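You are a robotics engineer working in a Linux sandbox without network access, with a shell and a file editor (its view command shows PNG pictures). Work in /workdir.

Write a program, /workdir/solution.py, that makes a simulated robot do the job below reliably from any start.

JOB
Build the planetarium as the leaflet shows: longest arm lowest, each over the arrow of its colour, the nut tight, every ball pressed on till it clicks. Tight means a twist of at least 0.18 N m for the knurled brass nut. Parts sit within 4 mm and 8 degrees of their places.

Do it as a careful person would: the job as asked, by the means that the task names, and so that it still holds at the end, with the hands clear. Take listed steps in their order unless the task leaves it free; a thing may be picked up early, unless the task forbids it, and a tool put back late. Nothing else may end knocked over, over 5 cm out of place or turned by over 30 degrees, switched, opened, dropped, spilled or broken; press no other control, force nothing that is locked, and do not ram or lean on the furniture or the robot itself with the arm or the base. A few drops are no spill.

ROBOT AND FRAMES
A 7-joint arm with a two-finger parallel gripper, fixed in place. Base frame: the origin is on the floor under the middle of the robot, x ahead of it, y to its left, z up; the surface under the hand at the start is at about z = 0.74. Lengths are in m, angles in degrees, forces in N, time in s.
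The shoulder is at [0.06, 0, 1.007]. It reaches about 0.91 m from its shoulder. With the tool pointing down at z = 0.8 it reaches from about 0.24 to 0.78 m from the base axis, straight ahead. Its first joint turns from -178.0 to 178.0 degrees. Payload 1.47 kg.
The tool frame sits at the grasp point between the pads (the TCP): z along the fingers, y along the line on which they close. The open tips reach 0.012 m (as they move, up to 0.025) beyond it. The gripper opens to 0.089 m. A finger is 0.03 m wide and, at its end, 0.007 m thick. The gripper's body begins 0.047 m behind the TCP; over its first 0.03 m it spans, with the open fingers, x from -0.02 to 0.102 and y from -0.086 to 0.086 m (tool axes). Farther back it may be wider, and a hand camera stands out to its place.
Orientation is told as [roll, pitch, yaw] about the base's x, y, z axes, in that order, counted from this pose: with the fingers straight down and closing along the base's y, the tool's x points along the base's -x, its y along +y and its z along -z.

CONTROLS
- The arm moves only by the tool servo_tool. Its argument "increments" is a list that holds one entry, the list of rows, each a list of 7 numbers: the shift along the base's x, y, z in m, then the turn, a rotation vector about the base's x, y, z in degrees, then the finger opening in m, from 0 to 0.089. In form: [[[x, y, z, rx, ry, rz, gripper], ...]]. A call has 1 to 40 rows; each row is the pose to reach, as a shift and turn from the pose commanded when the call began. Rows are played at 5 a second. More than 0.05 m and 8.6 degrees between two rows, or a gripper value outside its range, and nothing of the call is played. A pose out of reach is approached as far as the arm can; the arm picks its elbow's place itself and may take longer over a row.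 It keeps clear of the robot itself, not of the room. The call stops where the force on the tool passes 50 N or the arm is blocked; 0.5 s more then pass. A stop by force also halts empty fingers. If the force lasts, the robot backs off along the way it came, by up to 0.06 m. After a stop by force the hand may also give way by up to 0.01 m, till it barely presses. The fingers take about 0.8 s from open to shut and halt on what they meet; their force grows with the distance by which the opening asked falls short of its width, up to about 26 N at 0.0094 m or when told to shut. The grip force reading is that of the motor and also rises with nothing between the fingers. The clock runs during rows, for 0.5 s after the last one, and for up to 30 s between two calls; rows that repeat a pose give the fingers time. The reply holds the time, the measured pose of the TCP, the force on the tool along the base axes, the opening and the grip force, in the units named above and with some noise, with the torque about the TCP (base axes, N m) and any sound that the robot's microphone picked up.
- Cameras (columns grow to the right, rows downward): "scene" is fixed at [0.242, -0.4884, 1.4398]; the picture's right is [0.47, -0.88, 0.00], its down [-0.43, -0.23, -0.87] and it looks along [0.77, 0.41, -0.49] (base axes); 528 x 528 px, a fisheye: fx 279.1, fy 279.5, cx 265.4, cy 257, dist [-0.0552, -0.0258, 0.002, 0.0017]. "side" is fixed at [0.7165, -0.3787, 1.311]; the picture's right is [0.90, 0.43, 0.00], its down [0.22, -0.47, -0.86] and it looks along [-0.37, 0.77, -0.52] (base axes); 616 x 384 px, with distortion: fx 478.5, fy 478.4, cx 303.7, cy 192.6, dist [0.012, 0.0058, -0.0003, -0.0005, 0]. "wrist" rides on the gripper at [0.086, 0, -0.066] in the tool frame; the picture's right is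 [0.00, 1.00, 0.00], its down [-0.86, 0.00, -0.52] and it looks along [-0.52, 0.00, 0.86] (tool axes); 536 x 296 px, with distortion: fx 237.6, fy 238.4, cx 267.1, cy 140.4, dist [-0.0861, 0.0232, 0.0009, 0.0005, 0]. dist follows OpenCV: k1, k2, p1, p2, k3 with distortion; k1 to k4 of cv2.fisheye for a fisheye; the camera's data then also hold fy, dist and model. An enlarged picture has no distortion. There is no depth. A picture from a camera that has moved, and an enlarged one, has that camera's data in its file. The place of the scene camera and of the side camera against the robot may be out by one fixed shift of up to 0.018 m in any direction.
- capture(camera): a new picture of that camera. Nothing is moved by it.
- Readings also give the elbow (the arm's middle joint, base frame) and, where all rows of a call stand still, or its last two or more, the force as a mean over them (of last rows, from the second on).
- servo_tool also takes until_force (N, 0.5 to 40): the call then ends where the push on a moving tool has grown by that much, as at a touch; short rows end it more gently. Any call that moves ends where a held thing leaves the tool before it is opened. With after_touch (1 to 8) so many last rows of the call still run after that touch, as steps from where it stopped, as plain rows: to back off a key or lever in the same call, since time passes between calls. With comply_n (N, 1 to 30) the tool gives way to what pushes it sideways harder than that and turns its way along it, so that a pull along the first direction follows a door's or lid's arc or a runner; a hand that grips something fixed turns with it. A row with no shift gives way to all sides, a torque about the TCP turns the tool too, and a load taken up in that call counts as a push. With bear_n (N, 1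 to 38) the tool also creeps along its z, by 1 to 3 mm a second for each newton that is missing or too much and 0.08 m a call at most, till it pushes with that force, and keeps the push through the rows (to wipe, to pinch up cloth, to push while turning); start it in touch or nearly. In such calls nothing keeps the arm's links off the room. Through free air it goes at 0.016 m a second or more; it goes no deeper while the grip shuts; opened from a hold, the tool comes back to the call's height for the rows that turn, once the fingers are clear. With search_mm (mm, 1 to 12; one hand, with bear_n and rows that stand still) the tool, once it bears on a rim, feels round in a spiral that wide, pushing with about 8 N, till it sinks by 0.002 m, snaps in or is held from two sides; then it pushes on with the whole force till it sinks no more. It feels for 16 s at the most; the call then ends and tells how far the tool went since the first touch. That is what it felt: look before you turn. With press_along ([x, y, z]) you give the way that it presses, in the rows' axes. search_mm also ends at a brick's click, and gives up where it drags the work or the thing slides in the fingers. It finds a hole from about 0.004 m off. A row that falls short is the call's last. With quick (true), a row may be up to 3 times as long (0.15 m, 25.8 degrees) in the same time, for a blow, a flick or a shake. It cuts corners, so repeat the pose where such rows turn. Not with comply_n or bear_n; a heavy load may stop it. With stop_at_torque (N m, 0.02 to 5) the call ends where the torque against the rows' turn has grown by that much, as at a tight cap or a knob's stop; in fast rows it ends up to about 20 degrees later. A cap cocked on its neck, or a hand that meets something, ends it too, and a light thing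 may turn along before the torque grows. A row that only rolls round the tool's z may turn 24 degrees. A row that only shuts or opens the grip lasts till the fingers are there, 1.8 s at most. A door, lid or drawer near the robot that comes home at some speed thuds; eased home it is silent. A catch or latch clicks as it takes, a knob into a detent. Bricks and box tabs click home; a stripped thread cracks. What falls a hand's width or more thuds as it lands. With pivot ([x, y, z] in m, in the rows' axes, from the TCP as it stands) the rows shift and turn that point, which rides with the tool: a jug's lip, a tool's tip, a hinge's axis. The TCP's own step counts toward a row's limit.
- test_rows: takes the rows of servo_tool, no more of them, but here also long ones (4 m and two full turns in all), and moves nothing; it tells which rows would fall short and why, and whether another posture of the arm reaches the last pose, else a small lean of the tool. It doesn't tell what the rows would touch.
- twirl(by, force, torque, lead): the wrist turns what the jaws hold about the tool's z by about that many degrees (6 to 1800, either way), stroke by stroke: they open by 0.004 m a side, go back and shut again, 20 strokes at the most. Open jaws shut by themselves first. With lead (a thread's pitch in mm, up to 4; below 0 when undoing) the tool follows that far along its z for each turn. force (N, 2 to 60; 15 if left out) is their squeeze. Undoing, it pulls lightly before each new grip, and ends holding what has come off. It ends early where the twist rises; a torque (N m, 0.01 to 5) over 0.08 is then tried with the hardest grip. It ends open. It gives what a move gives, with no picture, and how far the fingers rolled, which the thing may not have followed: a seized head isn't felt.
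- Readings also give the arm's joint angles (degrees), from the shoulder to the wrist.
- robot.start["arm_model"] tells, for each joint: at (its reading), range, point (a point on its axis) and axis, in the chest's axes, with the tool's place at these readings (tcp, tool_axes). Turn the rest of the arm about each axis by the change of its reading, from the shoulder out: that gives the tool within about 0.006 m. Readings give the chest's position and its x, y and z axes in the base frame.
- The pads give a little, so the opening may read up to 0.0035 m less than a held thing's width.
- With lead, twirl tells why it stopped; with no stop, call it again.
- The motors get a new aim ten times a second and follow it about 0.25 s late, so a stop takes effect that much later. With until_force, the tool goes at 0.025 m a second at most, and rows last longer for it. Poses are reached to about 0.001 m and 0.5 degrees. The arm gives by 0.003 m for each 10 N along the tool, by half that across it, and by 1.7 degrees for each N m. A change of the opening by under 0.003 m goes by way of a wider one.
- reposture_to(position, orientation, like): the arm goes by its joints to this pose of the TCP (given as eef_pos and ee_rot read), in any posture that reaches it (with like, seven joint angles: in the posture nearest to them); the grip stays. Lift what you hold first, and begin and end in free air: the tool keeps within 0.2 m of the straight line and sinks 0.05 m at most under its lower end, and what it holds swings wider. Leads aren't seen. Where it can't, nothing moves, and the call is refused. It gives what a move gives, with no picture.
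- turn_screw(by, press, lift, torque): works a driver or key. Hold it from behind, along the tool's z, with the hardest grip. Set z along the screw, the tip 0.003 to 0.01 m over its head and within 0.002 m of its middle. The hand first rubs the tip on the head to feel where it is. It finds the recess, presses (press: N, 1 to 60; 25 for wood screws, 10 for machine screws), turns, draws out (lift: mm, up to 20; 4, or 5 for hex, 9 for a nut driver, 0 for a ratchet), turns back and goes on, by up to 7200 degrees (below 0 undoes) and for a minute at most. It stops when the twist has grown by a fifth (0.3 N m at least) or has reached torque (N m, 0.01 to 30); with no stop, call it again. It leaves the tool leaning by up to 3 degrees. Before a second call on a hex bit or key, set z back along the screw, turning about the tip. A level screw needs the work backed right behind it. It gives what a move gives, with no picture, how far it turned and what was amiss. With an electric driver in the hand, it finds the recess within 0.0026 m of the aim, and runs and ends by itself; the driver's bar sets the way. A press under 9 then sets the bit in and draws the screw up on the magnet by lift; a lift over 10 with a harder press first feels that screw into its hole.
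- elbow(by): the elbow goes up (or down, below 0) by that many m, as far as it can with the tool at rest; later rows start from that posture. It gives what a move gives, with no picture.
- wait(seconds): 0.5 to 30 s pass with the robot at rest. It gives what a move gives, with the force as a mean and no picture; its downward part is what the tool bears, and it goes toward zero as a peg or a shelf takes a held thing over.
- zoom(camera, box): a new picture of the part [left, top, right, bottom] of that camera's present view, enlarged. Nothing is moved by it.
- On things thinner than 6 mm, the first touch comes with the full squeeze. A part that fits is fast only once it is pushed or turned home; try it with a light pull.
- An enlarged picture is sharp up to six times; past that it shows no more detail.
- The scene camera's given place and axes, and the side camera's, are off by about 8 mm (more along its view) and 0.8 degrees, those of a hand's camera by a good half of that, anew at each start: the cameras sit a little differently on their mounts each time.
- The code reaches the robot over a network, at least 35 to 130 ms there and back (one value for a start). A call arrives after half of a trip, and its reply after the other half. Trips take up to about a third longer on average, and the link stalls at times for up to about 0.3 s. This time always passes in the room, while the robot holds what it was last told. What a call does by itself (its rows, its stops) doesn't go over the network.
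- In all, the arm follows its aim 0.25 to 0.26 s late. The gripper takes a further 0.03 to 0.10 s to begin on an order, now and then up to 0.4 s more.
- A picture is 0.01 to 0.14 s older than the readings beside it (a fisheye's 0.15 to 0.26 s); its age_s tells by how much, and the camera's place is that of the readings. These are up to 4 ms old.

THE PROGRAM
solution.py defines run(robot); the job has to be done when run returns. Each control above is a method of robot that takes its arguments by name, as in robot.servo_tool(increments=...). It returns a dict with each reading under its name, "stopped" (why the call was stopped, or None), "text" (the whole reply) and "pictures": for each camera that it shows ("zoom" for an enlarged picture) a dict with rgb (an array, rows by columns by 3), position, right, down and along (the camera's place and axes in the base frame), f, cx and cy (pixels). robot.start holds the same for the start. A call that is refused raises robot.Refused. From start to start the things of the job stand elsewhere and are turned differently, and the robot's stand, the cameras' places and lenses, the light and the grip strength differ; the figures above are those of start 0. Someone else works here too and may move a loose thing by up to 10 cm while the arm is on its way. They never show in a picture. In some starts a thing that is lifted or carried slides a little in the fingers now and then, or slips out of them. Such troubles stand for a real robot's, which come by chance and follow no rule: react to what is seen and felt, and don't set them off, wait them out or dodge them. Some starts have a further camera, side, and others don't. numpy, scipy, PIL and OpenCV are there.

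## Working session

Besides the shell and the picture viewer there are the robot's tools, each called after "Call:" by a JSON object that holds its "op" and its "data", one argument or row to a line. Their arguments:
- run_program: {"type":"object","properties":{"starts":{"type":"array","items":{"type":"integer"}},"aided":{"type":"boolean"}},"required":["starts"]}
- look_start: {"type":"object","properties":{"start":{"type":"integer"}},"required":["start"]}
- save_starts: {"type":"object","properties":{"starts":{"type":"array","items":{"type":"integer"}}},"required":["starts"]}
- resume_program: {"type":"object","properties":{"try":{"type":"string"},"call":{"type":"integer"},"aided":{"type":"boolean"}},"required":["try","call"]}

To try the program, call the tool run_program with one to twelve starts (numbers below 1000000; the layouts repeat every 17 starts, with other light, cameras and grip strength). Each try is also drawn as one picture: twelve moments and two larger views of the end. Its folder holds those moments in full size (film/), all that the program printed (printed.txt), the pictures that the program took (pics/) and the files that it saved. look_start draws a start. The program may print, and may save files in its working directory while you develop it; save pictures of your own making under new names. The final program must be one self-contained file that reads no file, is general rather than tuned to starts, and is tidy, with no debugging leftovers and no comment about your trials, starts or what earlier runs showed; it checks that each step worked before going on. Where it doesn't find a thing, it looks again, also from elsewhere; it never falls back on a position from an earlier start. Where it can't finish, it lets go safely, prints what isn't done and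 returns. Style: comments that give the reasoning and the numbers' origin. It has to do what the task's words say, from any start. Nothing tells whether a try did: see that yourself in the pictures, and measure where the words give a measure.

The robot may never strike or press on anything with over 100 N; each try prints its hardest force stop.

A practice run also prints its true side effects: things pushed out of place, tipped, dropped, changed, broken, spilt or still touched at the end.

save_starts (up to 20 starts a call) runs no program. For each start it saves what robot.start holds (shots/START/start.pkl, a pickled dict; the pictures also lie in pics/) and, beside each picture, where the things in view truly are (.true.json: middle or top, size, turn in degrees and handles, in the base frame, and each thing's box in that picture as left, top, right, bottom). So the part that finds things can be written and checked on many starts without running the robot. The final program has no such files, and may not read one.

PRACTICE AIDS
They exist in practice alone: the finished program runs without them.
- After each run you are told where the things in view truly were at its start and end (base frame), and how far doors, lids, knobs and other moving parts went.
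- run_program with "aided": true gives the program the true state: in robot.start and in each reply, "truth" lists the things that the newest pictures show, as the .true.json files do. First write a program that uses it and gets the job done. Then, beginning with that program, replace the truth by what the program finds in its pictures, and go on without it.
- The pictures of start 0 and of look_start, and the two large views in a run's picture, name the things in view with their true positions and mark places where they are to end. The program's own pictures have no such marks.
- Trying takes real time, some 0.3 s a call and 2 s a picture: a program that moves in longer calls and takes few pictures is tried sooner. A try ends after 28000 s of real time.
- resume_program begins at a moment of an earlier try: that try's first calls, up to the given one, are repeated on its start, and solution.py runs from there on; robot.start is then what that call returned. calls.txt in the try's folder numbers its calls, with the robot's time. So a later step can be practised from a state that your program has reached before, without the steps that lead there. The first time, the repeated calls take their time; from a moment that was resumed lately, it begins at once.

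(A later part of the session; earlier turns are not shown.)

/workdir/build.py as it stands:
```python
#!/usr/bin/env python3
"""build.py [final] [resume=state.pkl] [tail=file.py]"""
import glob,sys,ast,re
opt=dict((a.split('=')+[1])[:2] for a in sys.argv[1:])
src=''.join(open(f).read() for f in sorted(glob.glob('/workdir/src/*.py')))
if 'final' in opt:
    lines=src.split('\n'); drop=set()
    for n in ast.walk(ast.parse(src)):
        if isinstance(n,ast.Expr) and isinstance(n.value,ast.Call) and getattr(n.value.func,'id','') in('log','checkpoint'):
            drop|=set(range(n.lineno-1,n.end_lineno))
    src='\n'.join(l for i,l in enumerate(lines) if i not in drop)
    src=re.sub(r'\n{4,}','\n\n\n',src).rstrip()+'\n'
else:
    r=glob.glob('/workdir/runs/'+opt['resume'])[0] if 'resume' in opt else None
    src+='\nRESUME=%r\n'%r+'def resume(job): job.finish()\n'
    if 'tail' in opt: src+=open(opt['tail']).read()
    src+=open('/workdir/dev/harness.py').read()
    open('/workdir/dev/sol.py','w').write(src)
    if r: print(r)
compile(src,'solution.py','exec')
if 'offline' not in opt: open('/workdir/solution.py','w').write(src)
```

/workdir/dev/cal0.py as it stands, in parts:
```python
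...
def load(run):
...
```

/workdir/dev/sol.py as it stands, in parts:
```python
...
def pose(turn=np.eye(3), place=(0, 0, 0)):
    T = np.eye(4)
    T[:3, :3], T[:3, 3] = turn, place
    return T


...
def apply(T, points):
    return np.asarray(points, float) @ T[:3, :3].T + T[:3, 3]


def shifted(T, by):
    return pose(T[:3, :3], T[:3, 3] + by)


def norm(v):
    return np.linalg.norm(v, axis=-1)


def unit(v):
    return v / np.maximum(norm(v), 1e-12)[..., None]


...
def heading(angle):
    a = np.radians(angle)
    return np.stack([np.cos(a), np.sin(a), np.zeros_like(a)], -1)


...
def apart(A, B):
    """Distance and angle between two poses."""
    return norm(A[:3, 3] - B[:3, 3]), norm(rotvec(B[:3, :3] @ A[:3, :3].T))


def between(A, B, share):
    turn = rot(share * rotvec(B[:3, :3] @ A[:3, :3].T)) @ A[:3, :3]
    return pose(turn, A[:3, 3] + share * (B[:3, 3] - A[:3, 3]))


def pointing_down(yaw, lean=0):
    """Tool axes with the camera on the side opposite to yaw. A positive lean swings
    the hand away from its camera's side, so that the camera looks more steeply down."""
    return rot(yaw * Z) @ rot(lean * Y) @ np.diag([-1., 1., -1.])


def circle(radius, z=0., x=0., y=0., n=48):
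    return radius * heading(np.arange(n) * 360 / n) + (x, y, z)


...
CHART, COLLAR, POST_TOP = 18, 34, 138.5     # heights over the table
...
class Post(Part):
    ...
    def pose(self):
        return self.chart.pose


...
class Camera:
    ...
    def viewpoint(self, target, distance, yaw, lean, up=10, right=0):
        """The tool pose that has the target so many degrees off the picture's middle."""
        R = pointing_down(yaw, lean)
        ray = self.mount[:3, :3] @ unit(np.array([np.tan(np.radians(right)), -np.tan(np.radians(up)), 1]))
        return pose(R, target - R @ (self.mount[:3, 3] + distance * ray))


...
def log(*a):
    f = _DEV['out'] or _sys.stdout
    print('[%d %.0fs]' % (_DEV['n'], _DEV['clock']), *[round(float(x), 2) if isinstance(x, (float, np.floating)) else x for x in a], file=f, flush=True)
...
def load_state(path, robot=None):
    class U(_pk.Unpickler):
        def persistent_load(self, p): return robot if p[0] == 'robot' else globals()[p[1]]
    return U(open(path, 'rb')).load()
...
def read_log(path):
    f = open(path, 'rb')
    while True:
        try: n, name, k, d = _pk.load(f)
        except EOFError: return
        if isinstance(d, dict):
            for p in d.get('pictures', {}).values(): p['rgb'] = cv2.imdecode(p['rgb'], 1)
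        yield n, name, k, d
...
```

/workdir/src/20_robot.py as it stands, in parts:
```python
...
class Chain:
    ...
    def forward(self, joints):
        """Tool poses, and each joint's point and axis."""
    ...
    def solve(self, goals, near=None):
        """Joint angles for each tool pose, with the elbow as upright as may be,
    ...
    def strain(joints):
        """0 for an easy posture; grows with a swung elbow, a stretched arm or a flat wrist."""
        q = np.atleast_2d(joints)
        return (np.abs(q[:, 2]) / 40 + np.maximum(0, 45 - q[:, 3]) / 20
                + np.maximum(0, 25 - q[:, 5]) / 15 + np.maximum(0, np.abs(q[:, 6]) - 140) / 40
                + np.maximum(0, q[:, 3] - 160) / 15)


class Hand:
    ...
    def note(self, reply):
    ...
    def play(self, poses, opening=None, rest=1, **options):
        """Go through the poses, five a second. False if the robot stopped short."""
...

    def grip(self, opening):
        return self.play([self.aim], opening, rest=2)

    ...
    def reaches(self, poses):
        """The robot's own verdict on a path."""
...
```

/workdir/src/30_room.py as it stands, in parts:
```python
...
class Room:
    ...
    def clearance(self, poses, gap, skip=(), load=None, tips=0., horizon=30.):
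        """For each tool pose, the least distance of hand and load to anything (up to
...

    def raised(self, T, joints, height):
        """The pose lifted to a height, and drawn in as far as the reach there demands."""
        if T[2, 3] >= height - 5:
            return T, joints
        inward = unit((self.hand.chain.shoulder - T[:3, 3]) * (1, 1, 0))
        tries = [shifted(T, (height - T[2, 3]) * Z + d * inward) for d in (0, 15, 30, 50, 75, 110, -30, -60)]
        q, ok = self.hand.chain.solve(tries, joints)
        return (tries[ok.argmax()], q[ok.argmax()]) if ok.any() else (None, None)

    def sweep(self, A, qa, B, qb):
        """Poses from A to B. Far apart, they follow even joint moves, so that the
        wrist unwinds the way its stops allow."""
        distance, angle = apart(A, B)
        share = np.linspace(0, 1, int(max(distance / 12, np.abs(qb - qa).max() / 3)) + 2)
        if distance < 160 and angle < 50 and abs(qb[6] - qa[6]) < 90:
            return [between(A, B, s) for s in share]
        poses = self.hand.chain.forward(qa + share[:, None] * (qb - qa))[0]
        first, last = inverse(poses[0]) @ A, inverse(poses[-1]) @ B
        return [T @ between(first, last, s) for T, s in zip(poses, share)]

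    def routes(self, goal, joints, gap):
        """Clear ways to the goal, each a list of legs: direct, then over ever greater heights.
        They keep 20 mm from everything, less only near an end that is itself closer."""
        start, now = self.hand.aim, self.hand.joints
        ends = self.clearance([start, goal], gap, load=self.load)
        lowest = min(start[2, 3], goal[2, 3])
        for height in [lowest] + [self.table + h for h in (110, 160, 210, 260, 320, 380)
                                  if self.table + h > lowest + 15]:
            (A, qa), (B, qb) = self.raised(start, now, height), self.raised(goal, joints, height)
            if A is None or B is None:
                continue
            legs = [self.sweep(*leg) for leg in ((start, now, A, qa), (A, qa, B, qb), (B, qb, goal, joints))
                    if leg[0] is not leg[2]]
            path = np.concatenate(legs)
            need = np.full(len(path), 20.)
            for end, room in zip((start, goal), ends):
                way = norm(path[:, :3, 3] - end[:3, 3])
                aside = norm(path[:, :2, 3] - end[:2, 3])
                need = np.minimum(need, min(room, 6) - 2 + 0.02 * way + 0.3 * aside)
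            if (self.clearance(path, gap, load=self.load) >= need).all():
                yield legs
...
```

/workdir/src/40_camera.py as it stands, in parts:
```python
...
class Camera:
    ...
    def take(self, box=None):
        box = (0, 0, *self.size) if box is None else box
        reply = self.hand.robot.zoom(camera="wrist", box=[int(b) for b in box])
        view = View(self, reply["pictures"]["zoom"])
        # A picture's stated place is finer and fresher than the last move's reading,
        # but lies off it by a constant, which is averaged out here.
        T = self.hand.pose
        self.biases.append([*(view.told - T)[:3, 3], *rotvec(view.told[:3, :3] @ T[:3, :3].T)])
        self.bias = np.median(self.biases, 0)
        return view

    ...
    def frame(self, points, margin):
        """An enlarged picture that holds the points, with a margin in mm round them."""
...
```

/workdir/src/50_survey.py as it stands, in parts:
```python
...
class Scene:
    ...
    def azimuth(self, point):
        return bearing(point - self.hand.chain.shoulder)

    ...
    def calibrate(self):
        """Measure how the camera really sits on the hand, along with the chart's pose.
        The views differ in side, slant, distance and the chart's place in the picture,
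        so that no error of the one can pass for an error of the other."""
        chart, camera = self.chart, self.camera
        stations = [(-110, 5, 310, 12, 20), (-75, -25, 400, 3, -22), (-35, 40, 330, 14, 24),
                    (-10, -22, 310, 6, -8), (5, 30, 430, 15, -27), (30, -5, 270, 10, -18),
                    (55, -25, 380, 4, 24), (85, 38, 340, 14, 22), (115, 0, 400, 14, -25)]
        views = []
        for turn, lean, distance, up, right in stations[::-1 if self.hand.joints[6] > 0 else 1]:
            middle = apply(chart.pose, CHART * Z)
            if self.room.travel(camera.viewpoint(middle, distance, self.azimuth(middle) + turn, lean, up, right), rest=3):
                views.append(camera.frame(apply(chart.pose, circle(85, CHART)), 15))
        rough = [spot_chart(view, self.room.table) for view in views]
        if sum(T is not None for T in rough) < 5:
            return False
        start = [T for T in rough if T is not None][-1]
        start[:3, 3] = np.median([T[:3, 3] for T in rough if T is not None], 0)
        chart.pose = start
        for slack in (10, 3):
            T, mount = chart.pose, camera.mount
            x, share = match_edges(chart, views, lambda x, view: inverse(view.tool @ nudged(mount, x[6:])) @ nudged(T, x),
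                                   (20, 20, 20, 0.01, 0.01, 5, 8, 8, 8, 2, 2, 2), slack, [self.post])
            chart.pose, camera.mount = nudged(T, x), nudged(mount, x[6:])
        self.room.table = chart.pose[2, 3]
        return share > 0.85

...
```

```bash
cd /workdir/dev; cat > t.py <<'E'
from sol import *
for n,name,k,d in read_log('/workdir/runs/010_start25/log.pkl'):
    if n>34: break
    if name=='test_rows': print(n,name,len(k['increments'][0]),d['text'][:330])
    elif name=='servo_tool': print(n,name,len(k['increments'][0]),d['clock'],d['eef_pos'],d['ee_rot'],d['joint angles'])
    else: print(n,name)
E
python3 t.py
```

```text
0 start
1 zoom
2 test_rows 12 every row is in reach
3 servo_tool 18 4.8 [0.5836, 0.0098, 1.0722] [0.2, 15.9, -81.8] [114.4, -34.7, -96.5, 86.0, -18.8, 87.2, -81.9]
4 zoom
5 test_rows 7 every row is in reach
6 servo_tool 9 7.6 [0.5305, 0.2319, 1.0714] [0.1, 15.9, -56.9] [139.7, -35.6, -96.0, 85.7, -19.7, 87.4, -81.1]
7 zoom
8 test_rows 11 every row is in reach
9 servo_tool 13 11.2 [0.3895, 0.4091, 1.0705] [0.0, 16.1, -31.8] [166.8, -29.5, -103.4, 85.9, -12.6, 85.8, -86.1]
10 zoom
11 test_rows 5 every row is in reach
12 servo_tool 8 13.8 [0.285, 0.4003, 0.9686] [-0.1, 5.1, -52.5] [133.1, -10.8, -71.1, 120.8, -6.3, 60.8, -62.4]
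13 zoom
14 test_rows 12 every row is in reach
15 servo_tool 17 18.2 [0.248, 0.4104, 0.9388] [0.2, -22.0, 47.5] [132.9, -29.0, -62.0, 140.2, -52.0, 43.9, -122.4]
16 zoom
17 test_rows 12 would fall short: row 8, 9, 10, 11, 12 (row 8: joint 1, 7 at its end (1 is at the shoulder); short by 0.003 m and 91.0 degrees; another posture of the arm reaches the last pose)
18 test_rows 12 would fall short: row 7, 8, 9, 10, 11 (row 7: joint 7 at its end (1 is at the shoulder); short by 0.002 m and 114.0 degrees; another posture of the arm reaches the last pose)
19 test_rows 12 would fall short: row 7, 8, 9, 10, 11 (row 7: joint 1, 7 at its end (1 is at the shoulder); short by 0.002 m and 114.0 degrees; another posture of the arm reaches the last pose)
20 test_rows 12 would fall short: row 7, 8, 9, 10, 11 (row 7: joint 1, 7 at its end (1 is at the shoulder); short by 0.003 m and 115.0 degrees; another posture of the arm reaches the last pose)
21 test_rows 12 would fall short: row 7, 8, 9, 10, 11 (row 7: joint 1, 7 at its end (1 is at the shoulder); short by 0.003 m and 118.0 degrees; another posture of the arm reaches the last pose)
22 test_rows 12 would fall short: row 8, 9, 10, 11, 12 (row 8: joint 7 at its end (1 is at the shoulder); short by 0.009 m and 131.0 degrees; another posture of the arm reaches the last pose)
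23 test_rows 12 would fall short: row 8, 9, 10, 11, 12 (row 8: joint 7 at its end (1 is at the shoulder); short by 0.013 m and 123.0 degrees; another posture of the arm reaches the last pose)
24 test_rows 12 would fall short: row 8, 9, 10, 11, 12 (row 8: joint 7 at its end (1 is at the shoulder); short by 0.013 m and 123.0 degrees; another posture of the arm reaches the last pose)
25 test_rows 12 would fall short: row 8, 9, 10, 11, 12 (row 8: joint 7 at its end (1 is at the shoulder); short by 0.013 m and 125.0 degrees; another posture of the arm reaches the last pose)
26 test_rows 12 would fall short: row 10, 11, 12 (row 10: joint 1, 7 at its end (1 is at the shoulder); short by 0.002 m and 111.0 degrees; another posture of the arm reaches the last pose)
27 test_rows 12 would fall short: row 10, 11, 12 (row 10: joint 7 at its end (1 is at the shoulder); short by 0.006 m and 116.0 degrees; another posture of the arm reaches the last pose)
28 test_rows 12 would fall short: row 10, 11, 12 (row 10: joint 1, 7 at its end (1 is at the shoulder); short by 0.005 m and 108.0 degrees; another posture of the arm reaches the last pose)
29 test_rows 12 would fall short: row 10, 11, 12 (row 10: joint 1, 7 at its end (1 is at the shoulder); short by 0.007 m and 101.0 degrees; another posture of the arm reaches the last pose)
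30 test_rows 12 every row is in reach
31 servo_tool 15 26.7 [-0.2054, 0.4531, 1.0717] [-0.1, 15.8, 37.3] [112.7, 12.0, 0.8, 85.6, 15.2, 86.5, -105.3]
32 zoom
33 zoom
34 test_rows 4 every row is in reach
```

```bash
cd /workdir/dev; cat > t.py <<'E'
from sol import *
import pickle
for r in ('25','30'):
  for n,name,k,d in read_log(f'/workdir/runs/010_start{r}/log.pkl'):
    if name in('servo_tool','start'): print(n,d['clock'],d['ee_rot'],d['joint angles'])
    elif 'short' in d['text'] and r=='30': print(n,d['text'][:150])
log=pickle.load(open('/workdir/runs/005_start8/log.pkl','rb'))
for i,(n,a,d) in enumerate(log[:50]):
    if 'eef_pos' in d and i%3==0: print(d['ee_rot'],d['joint angles'])
E
python3 t.py
```

```text
0 0.0 [0.0, 0.0, -0.1] [90.3, -41.3, -59.4, 115.2, -34.6, 89.0, -140.8]
3 4.8 [0.2, 15.9, -81.8] [114.4, -34.7, -96.5, 86.0, -18.8, 87.2, -81.9]
6 7.6 [0.1, 15.9, -56.9] [139.7, -35.6, -96.0, 85.7, -19.7, 87.4, -81.1]
9 11.2 [0.0, 16.1, -31.8] [166.8, -29.5, -103.4, 85.9, -12.6, 85.8, -86.1]
12 13.8 [-0.1, 5.1, -52.5] [133.1, -10.8, -71.1, 120.8, -6.3, 60.8, -62.4]
15 18.2 [0.2, -22.0, 47.5] [132.9, -29.0, -62.0, 140.2, -52.0, 43.9, -122.4]
31 26.7 [-0.1, 15.8, 37.3] [112.7, 12.0, 0.8, 85.6, 15.2, 86.5, -105.3]
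35 28.8 [-0.1, 15.9, 23.6] [102.4, 12.0, -3.7, 85.4, 16.1, 87.0, -106.3]
39 31.0 [0.3, 16.0, 9.7] [92.3, 11.4, -8.2, 86.5, 17.1, 86.5, -107.2]
43 33.1 [0.2, 16.1, -4.5] [87.0, 12.2, -18.4, 85.6, 19.3, 87.5, -108.3]
47 35.2 [0.2, 16.0, -18.2] [77.0, 12.3, -22.7, 86.2, 20.1, 87.4, -109.0]
51 37.2 [0.1, 16.1, -32.5] [71.5, 13.4, -33.0, 85.6, 22.5, 88.5, -110.3]
55 39.4 [0.1, 16.0, -46.6] [61.0, 14.4, -37.6, 84.8, 23.8, 89.4, -111.0]
59 41.5 [0.0, 16.0, -60.7] [52.9, 15.5, -45.0, 84.8, 25.8, 90.2, -112.2]
63 43.6 [-0.1, 16.0, -74.6] [41.5, 16.3, -48.5, 85.1, 26.9, 90.4, -113.2]
67 45.7 [-0.1, 15.9, -88.5] [31.5, 18.0, -54.4, 84.5, 29.0, 91.8, -114.8]
71 47.9 [-0.1, 16.0, -102.7] [21.2, 21.1, -60.7, 84.0, 32.6, 92.9, -116.8]
0 0.0 [0.0, 0.0, 0.0] [-46.4, -15.2, 20.7, 115.8, 5.4, 78.5, 152.6]
3 5.5 [-0.2, -0.1, 128.6] [-24.0, -4.2, 25.3, 109.2, 2.1, 74.6, 52.1]
6 9.2 [0.0, -25.3, 68.5] [-26.2, 37.7, 17.7, 73.0, 15.5, 67.2, 93.5]
9 12.5 [-0.1, -5.2, 43.5] [6.7, 11.2, 13.4, 110.8, -0.8, 53.6, 156.8]
11 would fall short: row 8, 9, 10, 11 (row 8: joint 7 at its end (1 is at the shoulder); short by 0.002 m and 85.0 degrees; another posture of the arm re
12 would fall short: row 7, 8, 9, 10, 11 (row 7: joint 7 at its end (1 is at the shoulder); short by 0.002 m and 108.0 degrees; another posture of the ar
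13 would fall short: row 7, 8, 9, 10, 11 (row 7: joint 7 at its end (1 is at the shoulder); short by 0.002 m and 109.0 degrees; another posture of the ar
14 would fall short: row 7, 8, 9, 10, 11 (row 7: joint 7 at its end (1 is at the shoulder); short by 0.002 m and 110.0 degrees; another posture of the ar
15 would fall short: row 7, 8, 9, 10 (row 7: joint 7 at its end (1 is at the shoulder); short by 0.002 m and 113.0 degrees; another posture of the arm re
16 would fall short: row 10, 11, 12 (row 10: joint 7 at its end (1 is at the shoulder); short by 0.003 m and 105.0 degrees; another posture of the arm re
17 would fall short: row 10, 11, 12 (row 10: joint 7 at its end (1 is at the shoulder); short by 0.002 m and 105.0 degrees; another posture of the arm re
18 would fall short: row 10, 11, 12 (row 10: joint 7 at its end (1 is at the shoulder); short by 0.002 m and 97.0 degrees; another posture of the arm rea
19 would fall short: row 10, 11, 12 (row 10: joint 7 at its end (1 is at the shoulder); short by 0.001 m and 90.0 degrees; another posture of the arm rea
20 would fall short: row 10, 11, 12 (row 10: joint 7 at its end (1 is at the shoulder); short by 0.002 m and 84.0 degrees; another posture of the arm rea
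22 21.0 [0.1, 16.0, 173.6] [55.5, 17.5, 51.6, 84.6, -28.3, 91.0, 114.0]
26 23.6 [0.1, 16.0, 159.5] [43.9, 16.5, 48.1, 84.9, -27.0, 90.4, 113.4]
30 26.0 [0.1, 16.0, 145.5] [35.4, 15.2, 41.2, 84.8, -24.9, 89.7, 112.0]
34 28.4 [0.1, 16.1, 131.6] [26.9, 14.1, 34.1, 85.0, -23.0, 89.1, 110.6]
38 30.8 [-0.1, 15.8, 117.5] [18.4, 12.8, 27.1, 85.5, -20.9, 88.0, 109.2]
42 33.1 [0.0, 15.8, 103.5] [10.5, 12.2, 19.8, 85.8, -19.3, 87.5, 108.2]
46 35.7 [-0.1, 16.0, 89.8] [2.8, 11.9, 12.6, 85.9, -18.0, 87.0, 107.1]
50 38.1 [-0.1, 16.0, 75.4] [-4.9, 11.6, 5.2, 85.9, -16.6, 86.8, 106.4]
54 40.5 [0.1, 16.0, 61.7] [-12.6, 11.7, -2.0, 85.9, -15.1, 86.5, 105.2]
58 42.9 [0.1, 16.1, 47.5] [-25.1, 11.7, -3.7, 85.9, -14.9, 86.6, 105.3]
62 45.3 [0.0, 16.0, 33.6] [-32.8, 11.8, -11.0, 86.1, -13.4, 86.0, 104.1]
[0.0, 0.0, 0.0] [85.0, -39.1, -65.3, 110.1, -35.0, 88.9, -153.6]
[0.3, 25.1, -139.8] [93.3, 0.4, -33.8, 138.0, -24.8, 19.6, 41.2]
[0.1, 0.0, -50.2] [71.9, 20.7, -15.1, 97.8, 6.0, 62.1, -74.8]
[0.1, -25.0, 170.1] [60.1, 42.3, -31.2, 61.9, 37.3, 99.5, 42.5]
[0.0, 31.0, -129.9] [105.1, 10.5, -3.4, 122.3, -43.6, 35.0, 85.5]
[0.2, 11.3, -99.9] [80.3, 61.8, 8.8, 35.8, -9.1, 71.5, 5.6]
[-0.2, 12.3, -100.0] [55.3, -18.3, -1.1, 132.0, 6.3, 55.4, -28.9]
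[0.1, -7.7, -60.0] [63.6, 5.9, -18.5, 120.6, -6.8, 55.9, -70.9]
[0.1, 32.5, -100.0] [37.1, -65.1, -28.6, 180.5, 2.7, 44.0, -61.5]
```

```bash
cd /workdir; python3 - <<'E'
s=open('src/30_room.py').read()
i=s.index("    def raised(self")
s=s[:i]+'''    def raised(self, T, joints, height):
        """The pose lifted to a height, and drawn in as far as the reach there demands."""
        if T[2, 3] >= height - 5:
            return T, joints
        inward = unit((self.hand.chain.shoulder - T[:3, 3]) * (1, 1, 0))
        tries = [shifted(T, (height - T[2, 3]) * Z + d * inward) for d in (0, 15, 30, 50, 75, 110, -30, -60)]
        q, ok = self.hand.chain.solve(tries, joints)
        return (tries[ok.argmax()], q[ok.argmax()]) if ok.any() else (None, None)

    def routes(self, goal, joints, gap):
        """Clear ways to the goal: direct, then over ever greater heights. Each is the pose to
        rise to, the pose to sink from, and the posture there if the arm is to cross by its joints.
        Straight legs keep 20 mm from everything, less only near an end that is itself closer."""
        hand = self.hand
        start, now = hand.aim, hand.joints
        # In straight moves the elbow drifts and the wrist can't unwind, so long ones go by the joints.
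        swivel = np.abs(joints - now)
        by_joints = swivel[[0, 2, 4]].max() > 32 or swivel[6] > 120 or apart(start, goal)[0] > 300
        ends = self.clearance([start, goal], gap, load=self.load)
        lowest = min(start[2, 3], goal[2, 3])
        heights = [self.table + h for h in (80, 120, 160, 200, 240, 280, 330, 380) if self.table + h > lowest + 15]
        for height in [lowest] + heights:
            (A, qa), (B, qb) = self.raised(start, now, height), self.raised(goal, joints, height)
            if A is None or B is None:
                continue
            if by_joints:
                share = np.linspace(0, 1, int(np.abs(qb - qa).max() / 2.5) + 2)[:, None]
                crossing = hand.chain.forward(qa + share * (qb - qa))[0]
                if self.clearance(crossing, gap, load=self.load, horizon=40).min() < 35:
                    continue
            path = np.concatenate([straight(start, A), straight(B, goal)] + ([] if by_joints else [straight(A, B)]))
            need = np.full(len(path), 20.)
            for end, room in zip((start, goal), ends):
                way = norm(path[:, :3, 3] - end[:3, 3])
                aside = norm(path[:, :2, 3] - end[:2, 3])
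                need = np.minimum(need, min(room, 6) - 2 + 0.02 * way + 0.3 * aside)
            if (self.clearance(path, gap, load=self.load) >= need).all():
                yield A, B, qb if by_joints else None

    def travel(self, goal, opening=None, rest=2):
        """Bring the hand to a pose in free air. False if there is no way or the move was stopped."""
        hand = self.hand
        joints, ok = hand.chain.solve(goal)
        near, near_ok = hand.chain.solve(goal, hand.joints)
        if near_ok[0] and (not ok[0] or hand.chain.strain(near)[0] < hand.chain.strain(joints)[0] + 0.7):
            joints, ok = near, near_ok
        if not ok[0]:
            return False
        step = 45 if self.load is None else 36
        for A, B, posture in self.routes(goal, joints[0], max(hand.gap, opening or 0)):
            if posture is None:
                rows = paced(hand.aim, A, step) + paced(A, B, step) + paced(B, goal, step) or [goal]
                if hand.reaches(rows):
                    return hand.play(rows, opening, rest)
            elif A is hand.aim or hand.play(paced(hand.aim, A, step), rest=0):
                return hand.reposture(B, posture) and hand.play(paced(B, goal, step) or [goal], opening, rest)
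            else:
                break
        log("no way to", goal[:3, 3])
        return False


def straight(A, B):
    distance, angle = apart(A, B)
    return [between(A, B, share) for share in np.linspace(0, 1, int(max(distance / 12, angle / 3)) + 2)]


def paced(A, B, step):
    """Rows from one pose to another, within the robot's limits per row and eased at both ends."""
    distance, angle = apart(A, B)
    if distance < 0.01 and angle < 0.01:
        return []
    n = int(np.ceil(max(distance / step, angle / 8) + 1))
    speed = np.minimum(1, np.minimum(np.arange(n) + 1, n - np.arange(n)) / 2)
    return [between(A, B, share) for share in np.cumsum(speed) / speed.sum()]

'''
open('src/30_room.py','w').write(s)
s=open('src/20_robot.py').read()
s=s.replace('''    def grip(self, opening):''','''    def reposture(self, goal, joints):
        """Go by the joints. A wide swing is made in parts, as the robot allows 0.2 m off the chord."""
        count = int(np.abs(joints - self.joints)[0] / 70) + 1
        postures = np.linspace(self.joints, joints, count + 1)[1:]
        for T, like in zip([*self.chain.forward(postures)[0][:-1], goal], postures):
            angles = Rotation.from_matrix(T[:3, :3] @ pointing_down(0)).as_euler("xyz", degrees=True)
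            try:
                self.note(self.robot.reposture_to(position=(T[:3, 3] / 1000).tolist(),
                                                  orientation=angles.tolist(), like=like.tolist()))
            except self.robot.Refused:
                return False
            log("reposture", like, self.joints, apart(T, self.pose))
            self.aim = self.pose.copy() if self.stopped else T.copy()
            if self.stopped:
                return False
        return True

    def grip(self, opening):''')
open('src/20_robot.py','w').write(s)
s=open('src/40_camera.py').read()
s=s.replace('''        self.bias = np.median''','''        log("  zoom off", np.array(self.biases[-1]), apart(self.hand.aim, T))
        self.bias = np.median''')
open('src/40_camera.py','w').write(s)
E
python3 build.py
```

```text
(no output)
```

Call:
{"op": "run_program", "data": {
  "starts": [42,47]
}}

```text
start 42: the program ran to its end; ended at 55 s after 56 calls; force stops 0; side effects: none; picture: runs/011_start42/film.png
truly, at the start (base frame, m): star chart base middle [0.364, 0.475, 0.809], turned -48.0 degrees; blue planet arm middle [0.155, 0.563, 0.799], turned 136.0 degrees; teal planet arm middle [0.23, 0.352, 0.787], turned 167.0 degrees; yellow planet arm middle [0.362, 0.653, 0.781], turned -44.0 degrees; flat planet ring middle [0.611, 0.179, 0.758], turned -45.0 degrees; orange planet arm middle [0.218, 0.597, 0.781], turned 136.0 degrees; red planet arm middle [0.231, 0.757, 0.769], turned -45.0 degrees; green planet arm middle [0.149, 0.737, 0.771], turned -44.0 degrees; white planet arm middle [0.029, 0.588, 0.763], turned 142.0 degrees; brown planet arm middle [0.032, 0.751, 0.751], turned 57.0 degrees; blue planet middle [0.513,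 0.365, 0.754], turned -25.0 degrees; teal planet middle [0.527, 0.333, 0.759], turned 131.0 degrees; yellow planet middle [0.61, 0.416, 0.757], turned -6.0 degrees; orange planet middle [0.588, 0.03, 0.76], turned 63.0 degrees; red planet middle [0.548, 0.083, 0.755], turned 169.0 degrees; green planet middle [0.651, 0.281, 0.758], turned -62.0 degrees
truly, at the end (base frame, m): star chart base middle [0.364, 0.475, 0.809], turned -48.0 degrees; blue planet arm middle [0.155, 0.563, 0.799], turned 136.0 degrees; teal planet arm middle [0.23, 0.352, 0.787], turned 167.0 degrees; yellow planet arm middle [0.362, 0.653, 0.781], turned -44.0 degrees; flat planet ring middle [0.611, 0.179, 0.758], turned -45.0 degrees; orange planet arm middle [0.218, 0.597, 0.781], turned 136.0 degrees; red planet arm middle [0.231, 0.757, 0.769], turned -45.0 degrees; green planet arm middle [0.149, 0.737, 0.771], turned -44.0 degrees; white planet arm middle [0.029, 0.588, 0.763], turned 142.0 degrees; brown planet arm middle [0.032, 0.751, 0.751], turned 57.0 degrees; blue planet middle [0.513, 0.365, 0.754], turned -25.0 degrees; teal planet middle [0.527, 0.333, 0.759], turned 131.0 degrees; yellow planet middle [0.61, 0.416, 0.757], turned -6.0 degrees; orange planet middle [0.588, 0.03, 0.76], turned 63.0 degrees; red planet middle [0.548, 0.083, 0.755], turned 169.0 degrees; green planet middle [0.651, 0.281, 0.758], turned -62.0 degrees

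start 47: the program ran to its end; ended at 60 s after 63 calls; force stops 0; side effects: none; picture: runs/011_start47/film.png
truly, at the start (base frame, m): star chart base middle [0.643, 0.136, 0.809], turned 88.0 degrees; blue planet arm middle [0.503, 0.412, 0.799], turned 90.0 degrees; teal planet arm middle [0.435, 0.404, 0.793], turned 90.0 degrees; yellow planet arm middle [0.633, 0.274, 0.781], turned -3.0 degrees; flat planet ring middle [0.559, -0.205, 0.758], turned -90.0 degrees; orange planet arm middle [0.59, 0.438, 0.781], turned -121.0 degrees; red planet arm middle [0.533, 0.543, 0.775], turned 164.0 degrees; green planet arm middle [0.754, 0.495, 0.765], turned -167.0 degrees; white planet arm middle [0.473, 0.631, 0.757], turned 30.0 degrees; brown planet arm middle [0.599, 0.674, 0.751], turned -25.0 degrees; blue planet middle [0.574, 0.011, 0.754], turned 4.0 degrees; teal planet middle [0.409, 0.078, 0.754], turned 160.0 degrees; yellow planet middle [0.471, 0.058, 0.757], turned 65.0 degrees; orange planet middle [0.353, -0.247, 0.76], turned -40.0 degrees; red planet middle [0.392, -0.082, 0.756], turned -173.0 degrees; green planet middle [0.47, 0.234, 0.752], turned -59.0 degrees
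truly, at the end (base frame, m): star chart base middle [0.643, 0.136, 0.809], turned 88.0 degrees; blue planet arm middle [0.503, 0.412, 0.799], turned 90.0 degrees; teal planet arm middle [0.435, 0.404, 0.793], turned 90.0 degrees; yellow planet arm middle [0.633, 0.274, 0.781], turned -3.0 degrees; flat planet ring middle [0.559, -0.205, 0.758], turned -90.0 degrees; orange planet arm middle [0.59, 0.438, 0.781], turned -121.0 degrees; red planet arm middle [0.533, 0.543, 0.775], turned 164.0 degrees; green planet arm middle [0.754, 0.495, 0.765], turned -167.0 degrees; white planet arm middle [0.473, 0.631, 0.757], turned 30.0 degrees; brown planet arm middle [0.599, 0.674, 0.751], turned -25.0 degrees; blue planet middle [0.574, 0.011, 0.754], turned 4.0 degrees; teal planet middle [0.409, 0.078, 0.754], turned 160.0 degrees; yellow planet middle [0.471, 0.058, 0.757], turned 65.0 degrees; orange planet middle [0.353, -0.247, 0.76], turned -40.0 degrees; red planet middle [0.392, -0.082, 0.756], turned -173.0 degrees; green planet middle [0.47, 0.234, 0.752], turned -59.0 degrees
```

```bash
cd /workdir; cat runs/011*42/out.txt | cut -c1-220 | sed 's/np.float64//g' | head -50; grep -v zoom runs/011*47/out.txt | cut -c1-220| sed 's/np.float64//g'
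```

```text
[1 0s]   zoom off [ 0.72  0.24  0.33 -0.06 -0.02  0.01] ((0.0), (0.0))
[1 0s] [365.42 477.59 740.  ]
[4 4s]   zoom off [ 0.71  0.06  0.18 -0.07  0.06  0.01] ((0.763823567298407), (0.30981856273264213))
[7 8s]   zoom off [ 0.77  0.17  0.3  -0.    0.05  0.07] ((0.8196088125036374), (0.19517962930249158))
[9 16s] reposture [ 63.42   3.98  -0.   111.24   2.34  60.24 154.93] [ 57.7   3.9   5.7 111.4   2.   60.  155.1] ((0.4125701191107021), (0.2235326286789346))
[11 18s]   zoom off [ 0.32 -0.07  0.5   0.06  0.08  0.01] ((0.19051131512653116), (0.22266815426492392))
[13 23s] reposture [28.28 30.88 -0.   76.23 26.22 72.08 87.85] [26.5 30.9  2.4 76.1 24.9 72.  88.7] ((0.6037468403690783), (0.2160645077994071))
[15 25s]   zoom off [0.68 0.12 0.3  0.01 0.08 0.06] ((0.5224382370819425), (0.2160645077994071))
[18 29s]   zoom off [ 0.65  0.07  0.37 -0.01  0.12  0.01] ((1.1377124555329898), (0.20001120200703215))
[18 29s] False [365.42 477.59 740.  ] -47.3 [0. 0. 0.] [0. 0. 0.]
[19 32s] reposture [  1.54  11.76  -0.    85.74 -15.53  86.64 105.61] [  4.   11.8  -3.   85.6 -14.9  86.6 105.3] ((0.5898445542870302), (0.20211682140257284))
[21 33s]   zoom off [ 0.85 -0.01  0.09  0.04 -0.    0.07] ((0.4792381069375068), (0.002116821402575325))
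[22 33s]   zoom off [ 0.85 -0.01  0.09  0.04  0.    0.08] ((0.4792381069375068), (0.002116821402575325))
[25 36s]   zoom off [ 0.66 -0.05  0.32  0.06 -0.01  0.04] ((0.7934013303897831), (0.19788317859743593))
[26 36s]   zoom off [ 0.57 -0.04  0.33  0.07 -0.01  0.03] ((0.7934013303897831), (0.19788317859743593))
[29 38s]   zoom off [ 0.54  0.33  0.28  0.01 -0.01 -0.02] ((0.7133940183608013), (0.22266815426492848))
[30 38s]   zoom off [ 0.53  0.43  0.28  0.01 -0.01 -0.01] ((0.7133940183608013), (0.22266815426492848))
[33 41s]   zoom off [0.67 0.45 0.27 0.04 0.11 0.08] ((1.3508427405190473), (0.2230311863608172))
[34 41s]   zoom off [0.66 0.45 0.37 0.04 0.11 0.09] ((1.3508427405190473), (0.2230311863608172))
[37 43s]   zoom off [0.45 0.21 0.31 0.03 0.01 0.03] ((1.5615788017524985), (0.2000112020070361))
[38 43s]   zoom off [0.44 0.21 0.31 0.03 0.01 0.03] ((1.5615788017524985), (0.2000112020070361))
[39 45s] reposture [ 71.54  11.76   0.    85.74 -15.53  86.64 105.61] [ 71.8  11.9  -0.2  85.4 -15.5  87.  105.7] ((0.6438326611106823), (0.26780770840051515))
[41 46s]   zoom off [ 0.74  0.27  0.28 -0.05  0.06  0.06] ((0.39549057109080366), (0.2483681132589327))
[42 46s]   zoom off [ 0.64  0.27  0.18 -0.05  0.06  0.06] ((0.39549057109080366), (0.2483681132589327))
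[45 49s]   zoom off [0.93 0.34 0.09 0.01 0.13 0.06] ((0.7855615351566737), (0.29089451009777245))
[46 49s]   zoom off [1.03 0.24 0.1  0.   0.14 0.05] ((0.7855615351566737), (0.29089451009777245))
[49 52s]   zoom off [ 0.51 -0.01  0.55 -0.06  0.09  0.04] ((1.6617359885974106), (0.1994269061761463))
[50 52s]   zoom off [ 0.51  0.    0.65 -0.05  0.09  0.04] ((1.6617359885974106), (0.1994269061761463))
[53 54s]   zoom off [ 0.25  0.05  0.4  -0.08  0.12 -0.01] ((1.4163027608965748), (0.19791147307606874))
[54 54s]   zoom off [ 0.24  0.16  0.41 -0.08  0.13 -0.01] ((1.4163027608965748), (0.19791147307606874))
[54 54s] REFUSED reposture_to it found no way there; nothing moved
[54 54s] REFUSED reposture_to it found no way there; nothing moved
[54 54s] end; real 77.05
[1 0s] [644.91 134.25 740.  ]
[2 2s] reposture [  50.55  -17.57  -25.75  113.99  -12.3    76.43 -104.48] [  49.   -17.3  -24.5  114.   -11.7   76.4 -104.8] ((0.6611494845070652), (0.2197505289725575))
[3 4s] reposture [ 14.1    4.45  -0.   112.08   5.29  61.77 -71.27] [ 12.8   4.4   1.3 112.2   5.2  61.8 -71.1] ((0.26580691096159825), (0.12490628349965013))
[10 18s] reposture [ 18.54  10.27  -0.   103.33   2.34  61.87 154.58] [ 15.9  10.3   2.8 103.2   1.8  62.1 154.9] ((0.6469035293834303), (0.16411877957682264))
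[14 23s] reposture [-14.96  38.46  -0.    64.39  25.69  75.37  90.91] [-16.1  38.5   1.9  64.5  24.4  75.1  91.6] ((0.6036830584719285), (0.122654152485767))
[19 29s] True [642.85 135.65 740.51] 88.32 [ 3.74  1.86 -0.68] [-0.09 -0.32  0.19]
[20 33s] reposture [-42.71  12.25  -0.    85.27 -15.53  86.62 105.67] [-40.4  12.1  -2.7  85.5 -14.9  86.4 105.5] ((0.6262040831627922), (0.09940922055392769))
[44 48s] reposture [ 41.29  12.25   0.    85.27 -15.53  86.62 105.67] [ 40.9  12.3   0.4  85.2 -15.7  86.9 105.9] ((0.6826302661802277), (0.26606464214409214))
[60 58s] reposture [ 97.29  12.25   0.    85.27 -15.53  86.62 105.67] [ 94.8  12.3   2.9  85.1 -16.2  87.  105.8] ((0.47964724862981895), (0.3272800435476858))
[63 60s] end; real 86.88
```

```bash
cd /workdir/dev; cat > t.py <<'E'
from sol import *
import glob
for n,name,k,d in read_log('/workdir/runs/011_start42/log.pkl'):
    if name=='reposture_to' and n>38: print(n,{a:np.array(b) for a,b in k.items()},d if isinstance(d,str) else '')
    if name=='servo_tool' and n>50: print(d['eef_pos'],d['joint angles'])
sc=load_state(glob.glob('/workdir/runs/011_start42/state*')[0]); sc.room.fog=150
for R in (430,600):
  m=sc.hand.chain.shoulder*(1,1,0)+R*heading(30.)+758*Z
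  for turn in (0,20,45,90,135,180):
    row=[]
    for lean in (-30,-15,0,15,30,45):
      for d in (280,400):
        T=sc.camera.viewpoint(m,d,30+turn,lean); q,ok=sc.hand.chain.solve(T)
        row.append('%4.1f'%sc.hand.chain.strain(q)[0] if ok[0] else '  x '); row[-1]+='*' if sc.room.clearance(T,89)[0]<10 else ' '
    print(R,'%3d'%turn,' '.join(row))
E
python3 t.py
```

```text
39 {'position': array([0.29, 0.47, 1.07]), 'orientation': array([  0. ,  16. , 147.4]), 'like': array([ 71.54,  11.76,   0.  ,  85.74, -15.53,  86.64, 105.61])} 
[-0.0884, 0.5012, 1.072] [94.1, 12.2, 22.7, 86.0, -20.0, 87.5, 108.9]
54 {'position': array([-0.21,  0.45,  1.07]), 'orientation': array([   0. ,   16. , -156.6]), 'like': array([127.54,  11.76,   0.  ,  85.74, -15.53,  86.64, 105.61])} it found no way there; nothing moved
54 {'position': array([-0.31,  0.37,  1.07]), 'orientation': array([   0. ,   16. , -142.6]), 'like': array([141.54,  11.76,   0.  ,  85.74, -15.53,  86.64, 105.61])} it found no way there; nothing moved
430   0  1.9   1.3   1.2   1.0   2.1   1.5   2.2   2.5   1.7    x     x *   x  
430  20  0.7   0.5   0.2   0.1   0.5   0.4   0.6   0.6   0.8    x     x *   x  
430  45  0.0   0.0   0.0   0.0   0.0   0.0   0.2   0.1   0.3   0.2   0.3*   x  
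430  90  0.0   0.0   0.0   0.0   0.0   0.0   0.0   0.0   0.0   0.0   0.0*  0.0 
430 135  0.0    x    0.0   0.0   0.0   0.0   0.0   0.0   0.0   0.0   0.0*  0.0 
430 180  0.0    x    0.0   0.0   0.0   0.0   0.0   0.0   0.9   0.0    x *   x  
600   0  2.6   1.1   2.5   1.8   1.8   2.3    x     x     x     x     x *   x  
600  20  0.3   0.0   0.2   0.2   0.5   0.4    x     x     x     x     x *   x  
600  45  0.0   0.0   0.0   0.0   0.0   0.0   0.0    x     x     x     x *   x  
600  90  0.0   0.7   0.0   0.0   0.0   0.0   0.0   0.0   0.0   0.0   0.0*   x  
600 135   x     x     x     x    0.0   0.3   0.0   0.0   0.0   0.0   0.0*  0.0 
600 180   x     x     x     x    0.0    x    0.0   0.0   0.7   0.0   3.1*  1.2 
```

View /workdir/runs/011_start42/film.png

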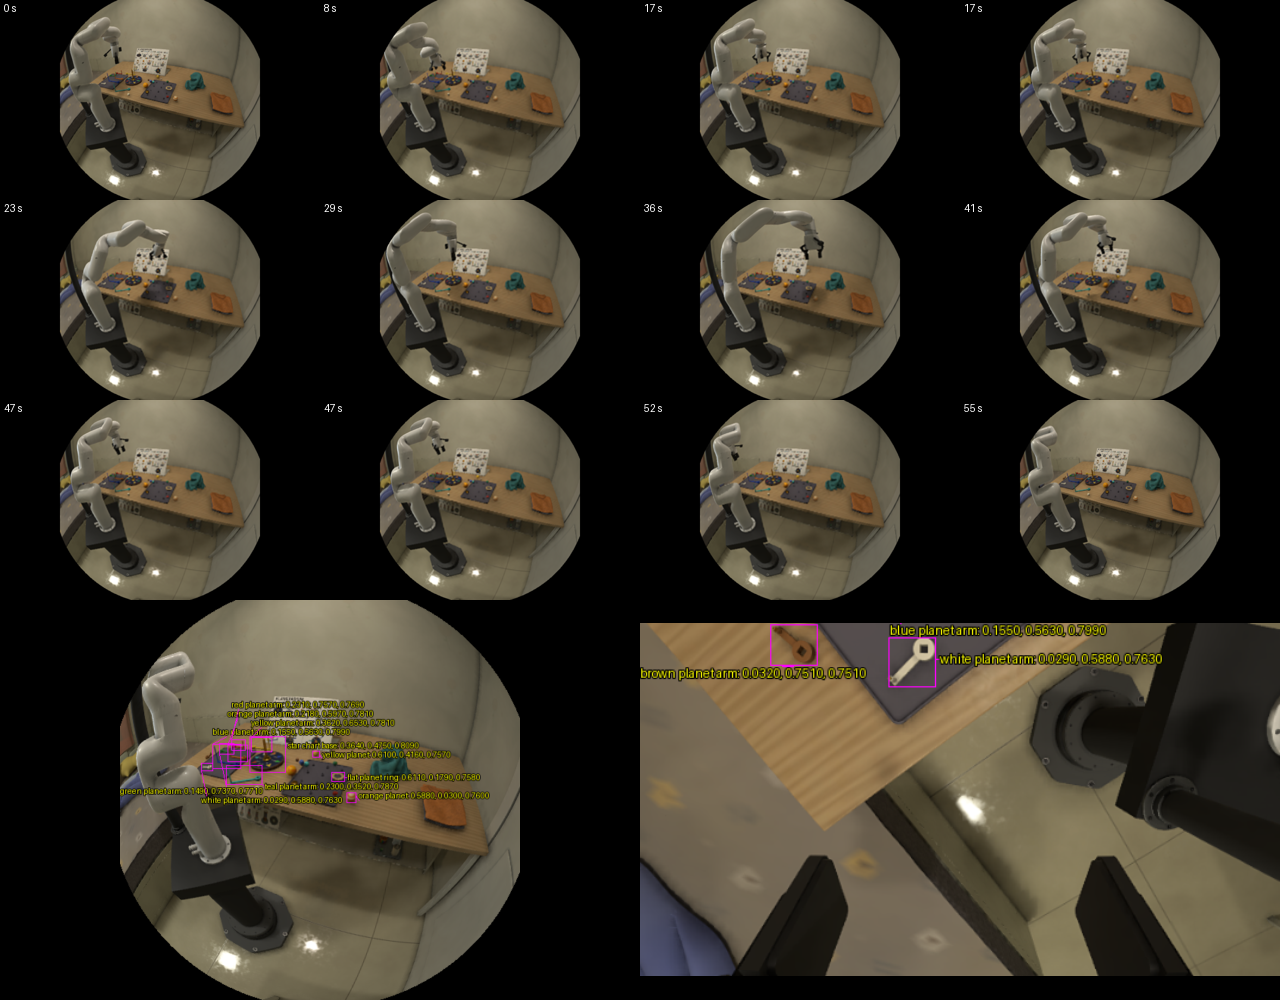

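```bash
cd /workdir; python3 - <<'E'
s=open('src/30_room.py').read()
a=s.index("    def routes(self"); b=s.index("def straight(")
s=s[:a]+'''    def route(self, goal, joints, gap, by_joints):
        """The lowest clear way to the goal, as the pose to rise to, the pose to sink from
        and the posture there. Straight legs keep 20 mm from everything, less only near an
        end that is itself closer; a crossing by the joints is less exact and keeps 35 mm."""
        hand = self.hand
        start = hand.aim
        ends = self.clearance([start, goal], gap, load=self.load)
        lowest = min(start[2, 3], goal[2, 3])
        heights = [self.table + h for h in (80, 120, 160, 200, 240, 280, 330, 380) if self.table + h > lowest + 15]
        for height in [lowest] + heights:
            (A, qa), (B, qb) = self.raised(start, hand.joints, height), self.raised(goal, joints, height)
            if A is None or B is None:
                continue
            if by_joints:
                crossing = hand.chain.forward(np.linspace(qa, qb, int(np.abs(qb - qa).max() / 2.5) + 2))[0]
                if self.clearance(crossing, gap, load=self.load, horizon=40).min() < 35:
                    continue
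            path = np.concatenate([straight(start, A), straight(B, goal)] + ([] if by_joints else [straight(A, B)]))
            need = np.full(len(path), 20.)
            for end, room in zip((start, goal), ends):
                way = norm(path[:, :3, 3] - end[:3, 3])
                aside = norm(path[:, :2, 3] - end[:2, 3])
                need = np.minimum(need, min(room, 6) - 2 + 0.02 * way + 0.3 * aside)
            if (self.clearance(path, gap, load=self.load) >= need).all():
                return A, B, qb
        return None

    def travel(self, goal, opening=None, rest=2):
        """Bring the hand to a pose in free air. False if there is no way or the move was stopped."""
        hand = self.hand
        joints, ok = hand.chain.solve(goal)
        near, near_ok = hand.chain.solve(goal, hand.joints)
        if near_ok[0] and (not ok[0] or hand.chain.strain(near)[0] < hand.chain.strain(joints)[0] + 0.7):
            joints, ok = near, near_ok
        if not ok[0]:
            log("no IK for", goal[:3, 3])
            return False
        # In straight moves the elbow drifts and the wrist can't unwind, so long ones go by the joints.
        swivel = np.abs(joints[0] - hand.joints)
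        far = swivel[[0, 2, 4]].max() > 35 or swivel[6] > 130 or apart(hand.aim, goal)[0] > 300
        step = 45 if self.load is None else 36
        for by_joints in (far, not far):
            way = self.route(goal, joints[0], max(hand.gap, opening or 0), by_joints)
            if way is None:
                continue
            A, B, posture = way
            up, down = paced(hand.aim, A, step), paced(B, goal, step) or [goal]
            if by_joints:
                if up and not hand.play(up, rest=0):
                    return False
                if hand.reposture(B, posture):
                    return hand.play(down, opening, rest)
                if hand.stopped:
                    return False
            elif hand.reaches(up + paced(A, B, step) + down):
                return hand.play(up + paced(A, B, step) + down, opening, rest)
        log("no way to", goal[:3, 3])
        return False


'''+s[b:]
open('src/30_room.py','w').write(s)
s=open('src/20_robot.py').read()
s=s.replace('''            log("reposture", like, self.joints, apart(T, self.pose))\n''','''            log("  reposture", self.joints, np.abs(like - self.joints).max())\n''')
open('src/20_robot.py','w').write(s)
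s=open('src/40_camera.py').read()
s=s.replace('''        log("  zoom off", np.array(self.biases[-1]), apart(self.hand.aim, T))\n''','')
open('src/40_camera.py','w').write(s)
s=open('src/50_survey.py').read()
a=s.index("        stations = [(-110"); b=s.index("        rough = [")
s=s[:a]+'''        stations = [(25, -25, 300, 6, -10), (40, -8, 400, 15, 25), (60, -28, 380, 3, 22),
                    (80, 25, 300, 14, -24), (90, -20, 300, 6, -20), (100, 40, 380, 14, 25),
                    (120, 8, 270, 10, 15), (145, 25, 380, 15, -25), (165, 42, 330, 14, 15)]
        middle, side, views = apply(chart.pose, CHART * Z), np.sign(self.hand.joints[6] + 1e-3), []
        for turn, lean, distance, up, right in stations:
            yaw = self.azimuth(middle) + side * turn
            if any(self.room.travel(camera.viewpoint(middle, distance, yaw, k * lean, up, side * right), rest=3)
                   for k in (1, 0.6)):
                views.append(camera.frame(apply(chart.pose, circle(85, CHART)), 15))
'''+s[b:]
open('src/50_survey.py','w').write(s)
E
python3 build.py
```

```text
(no output)
```

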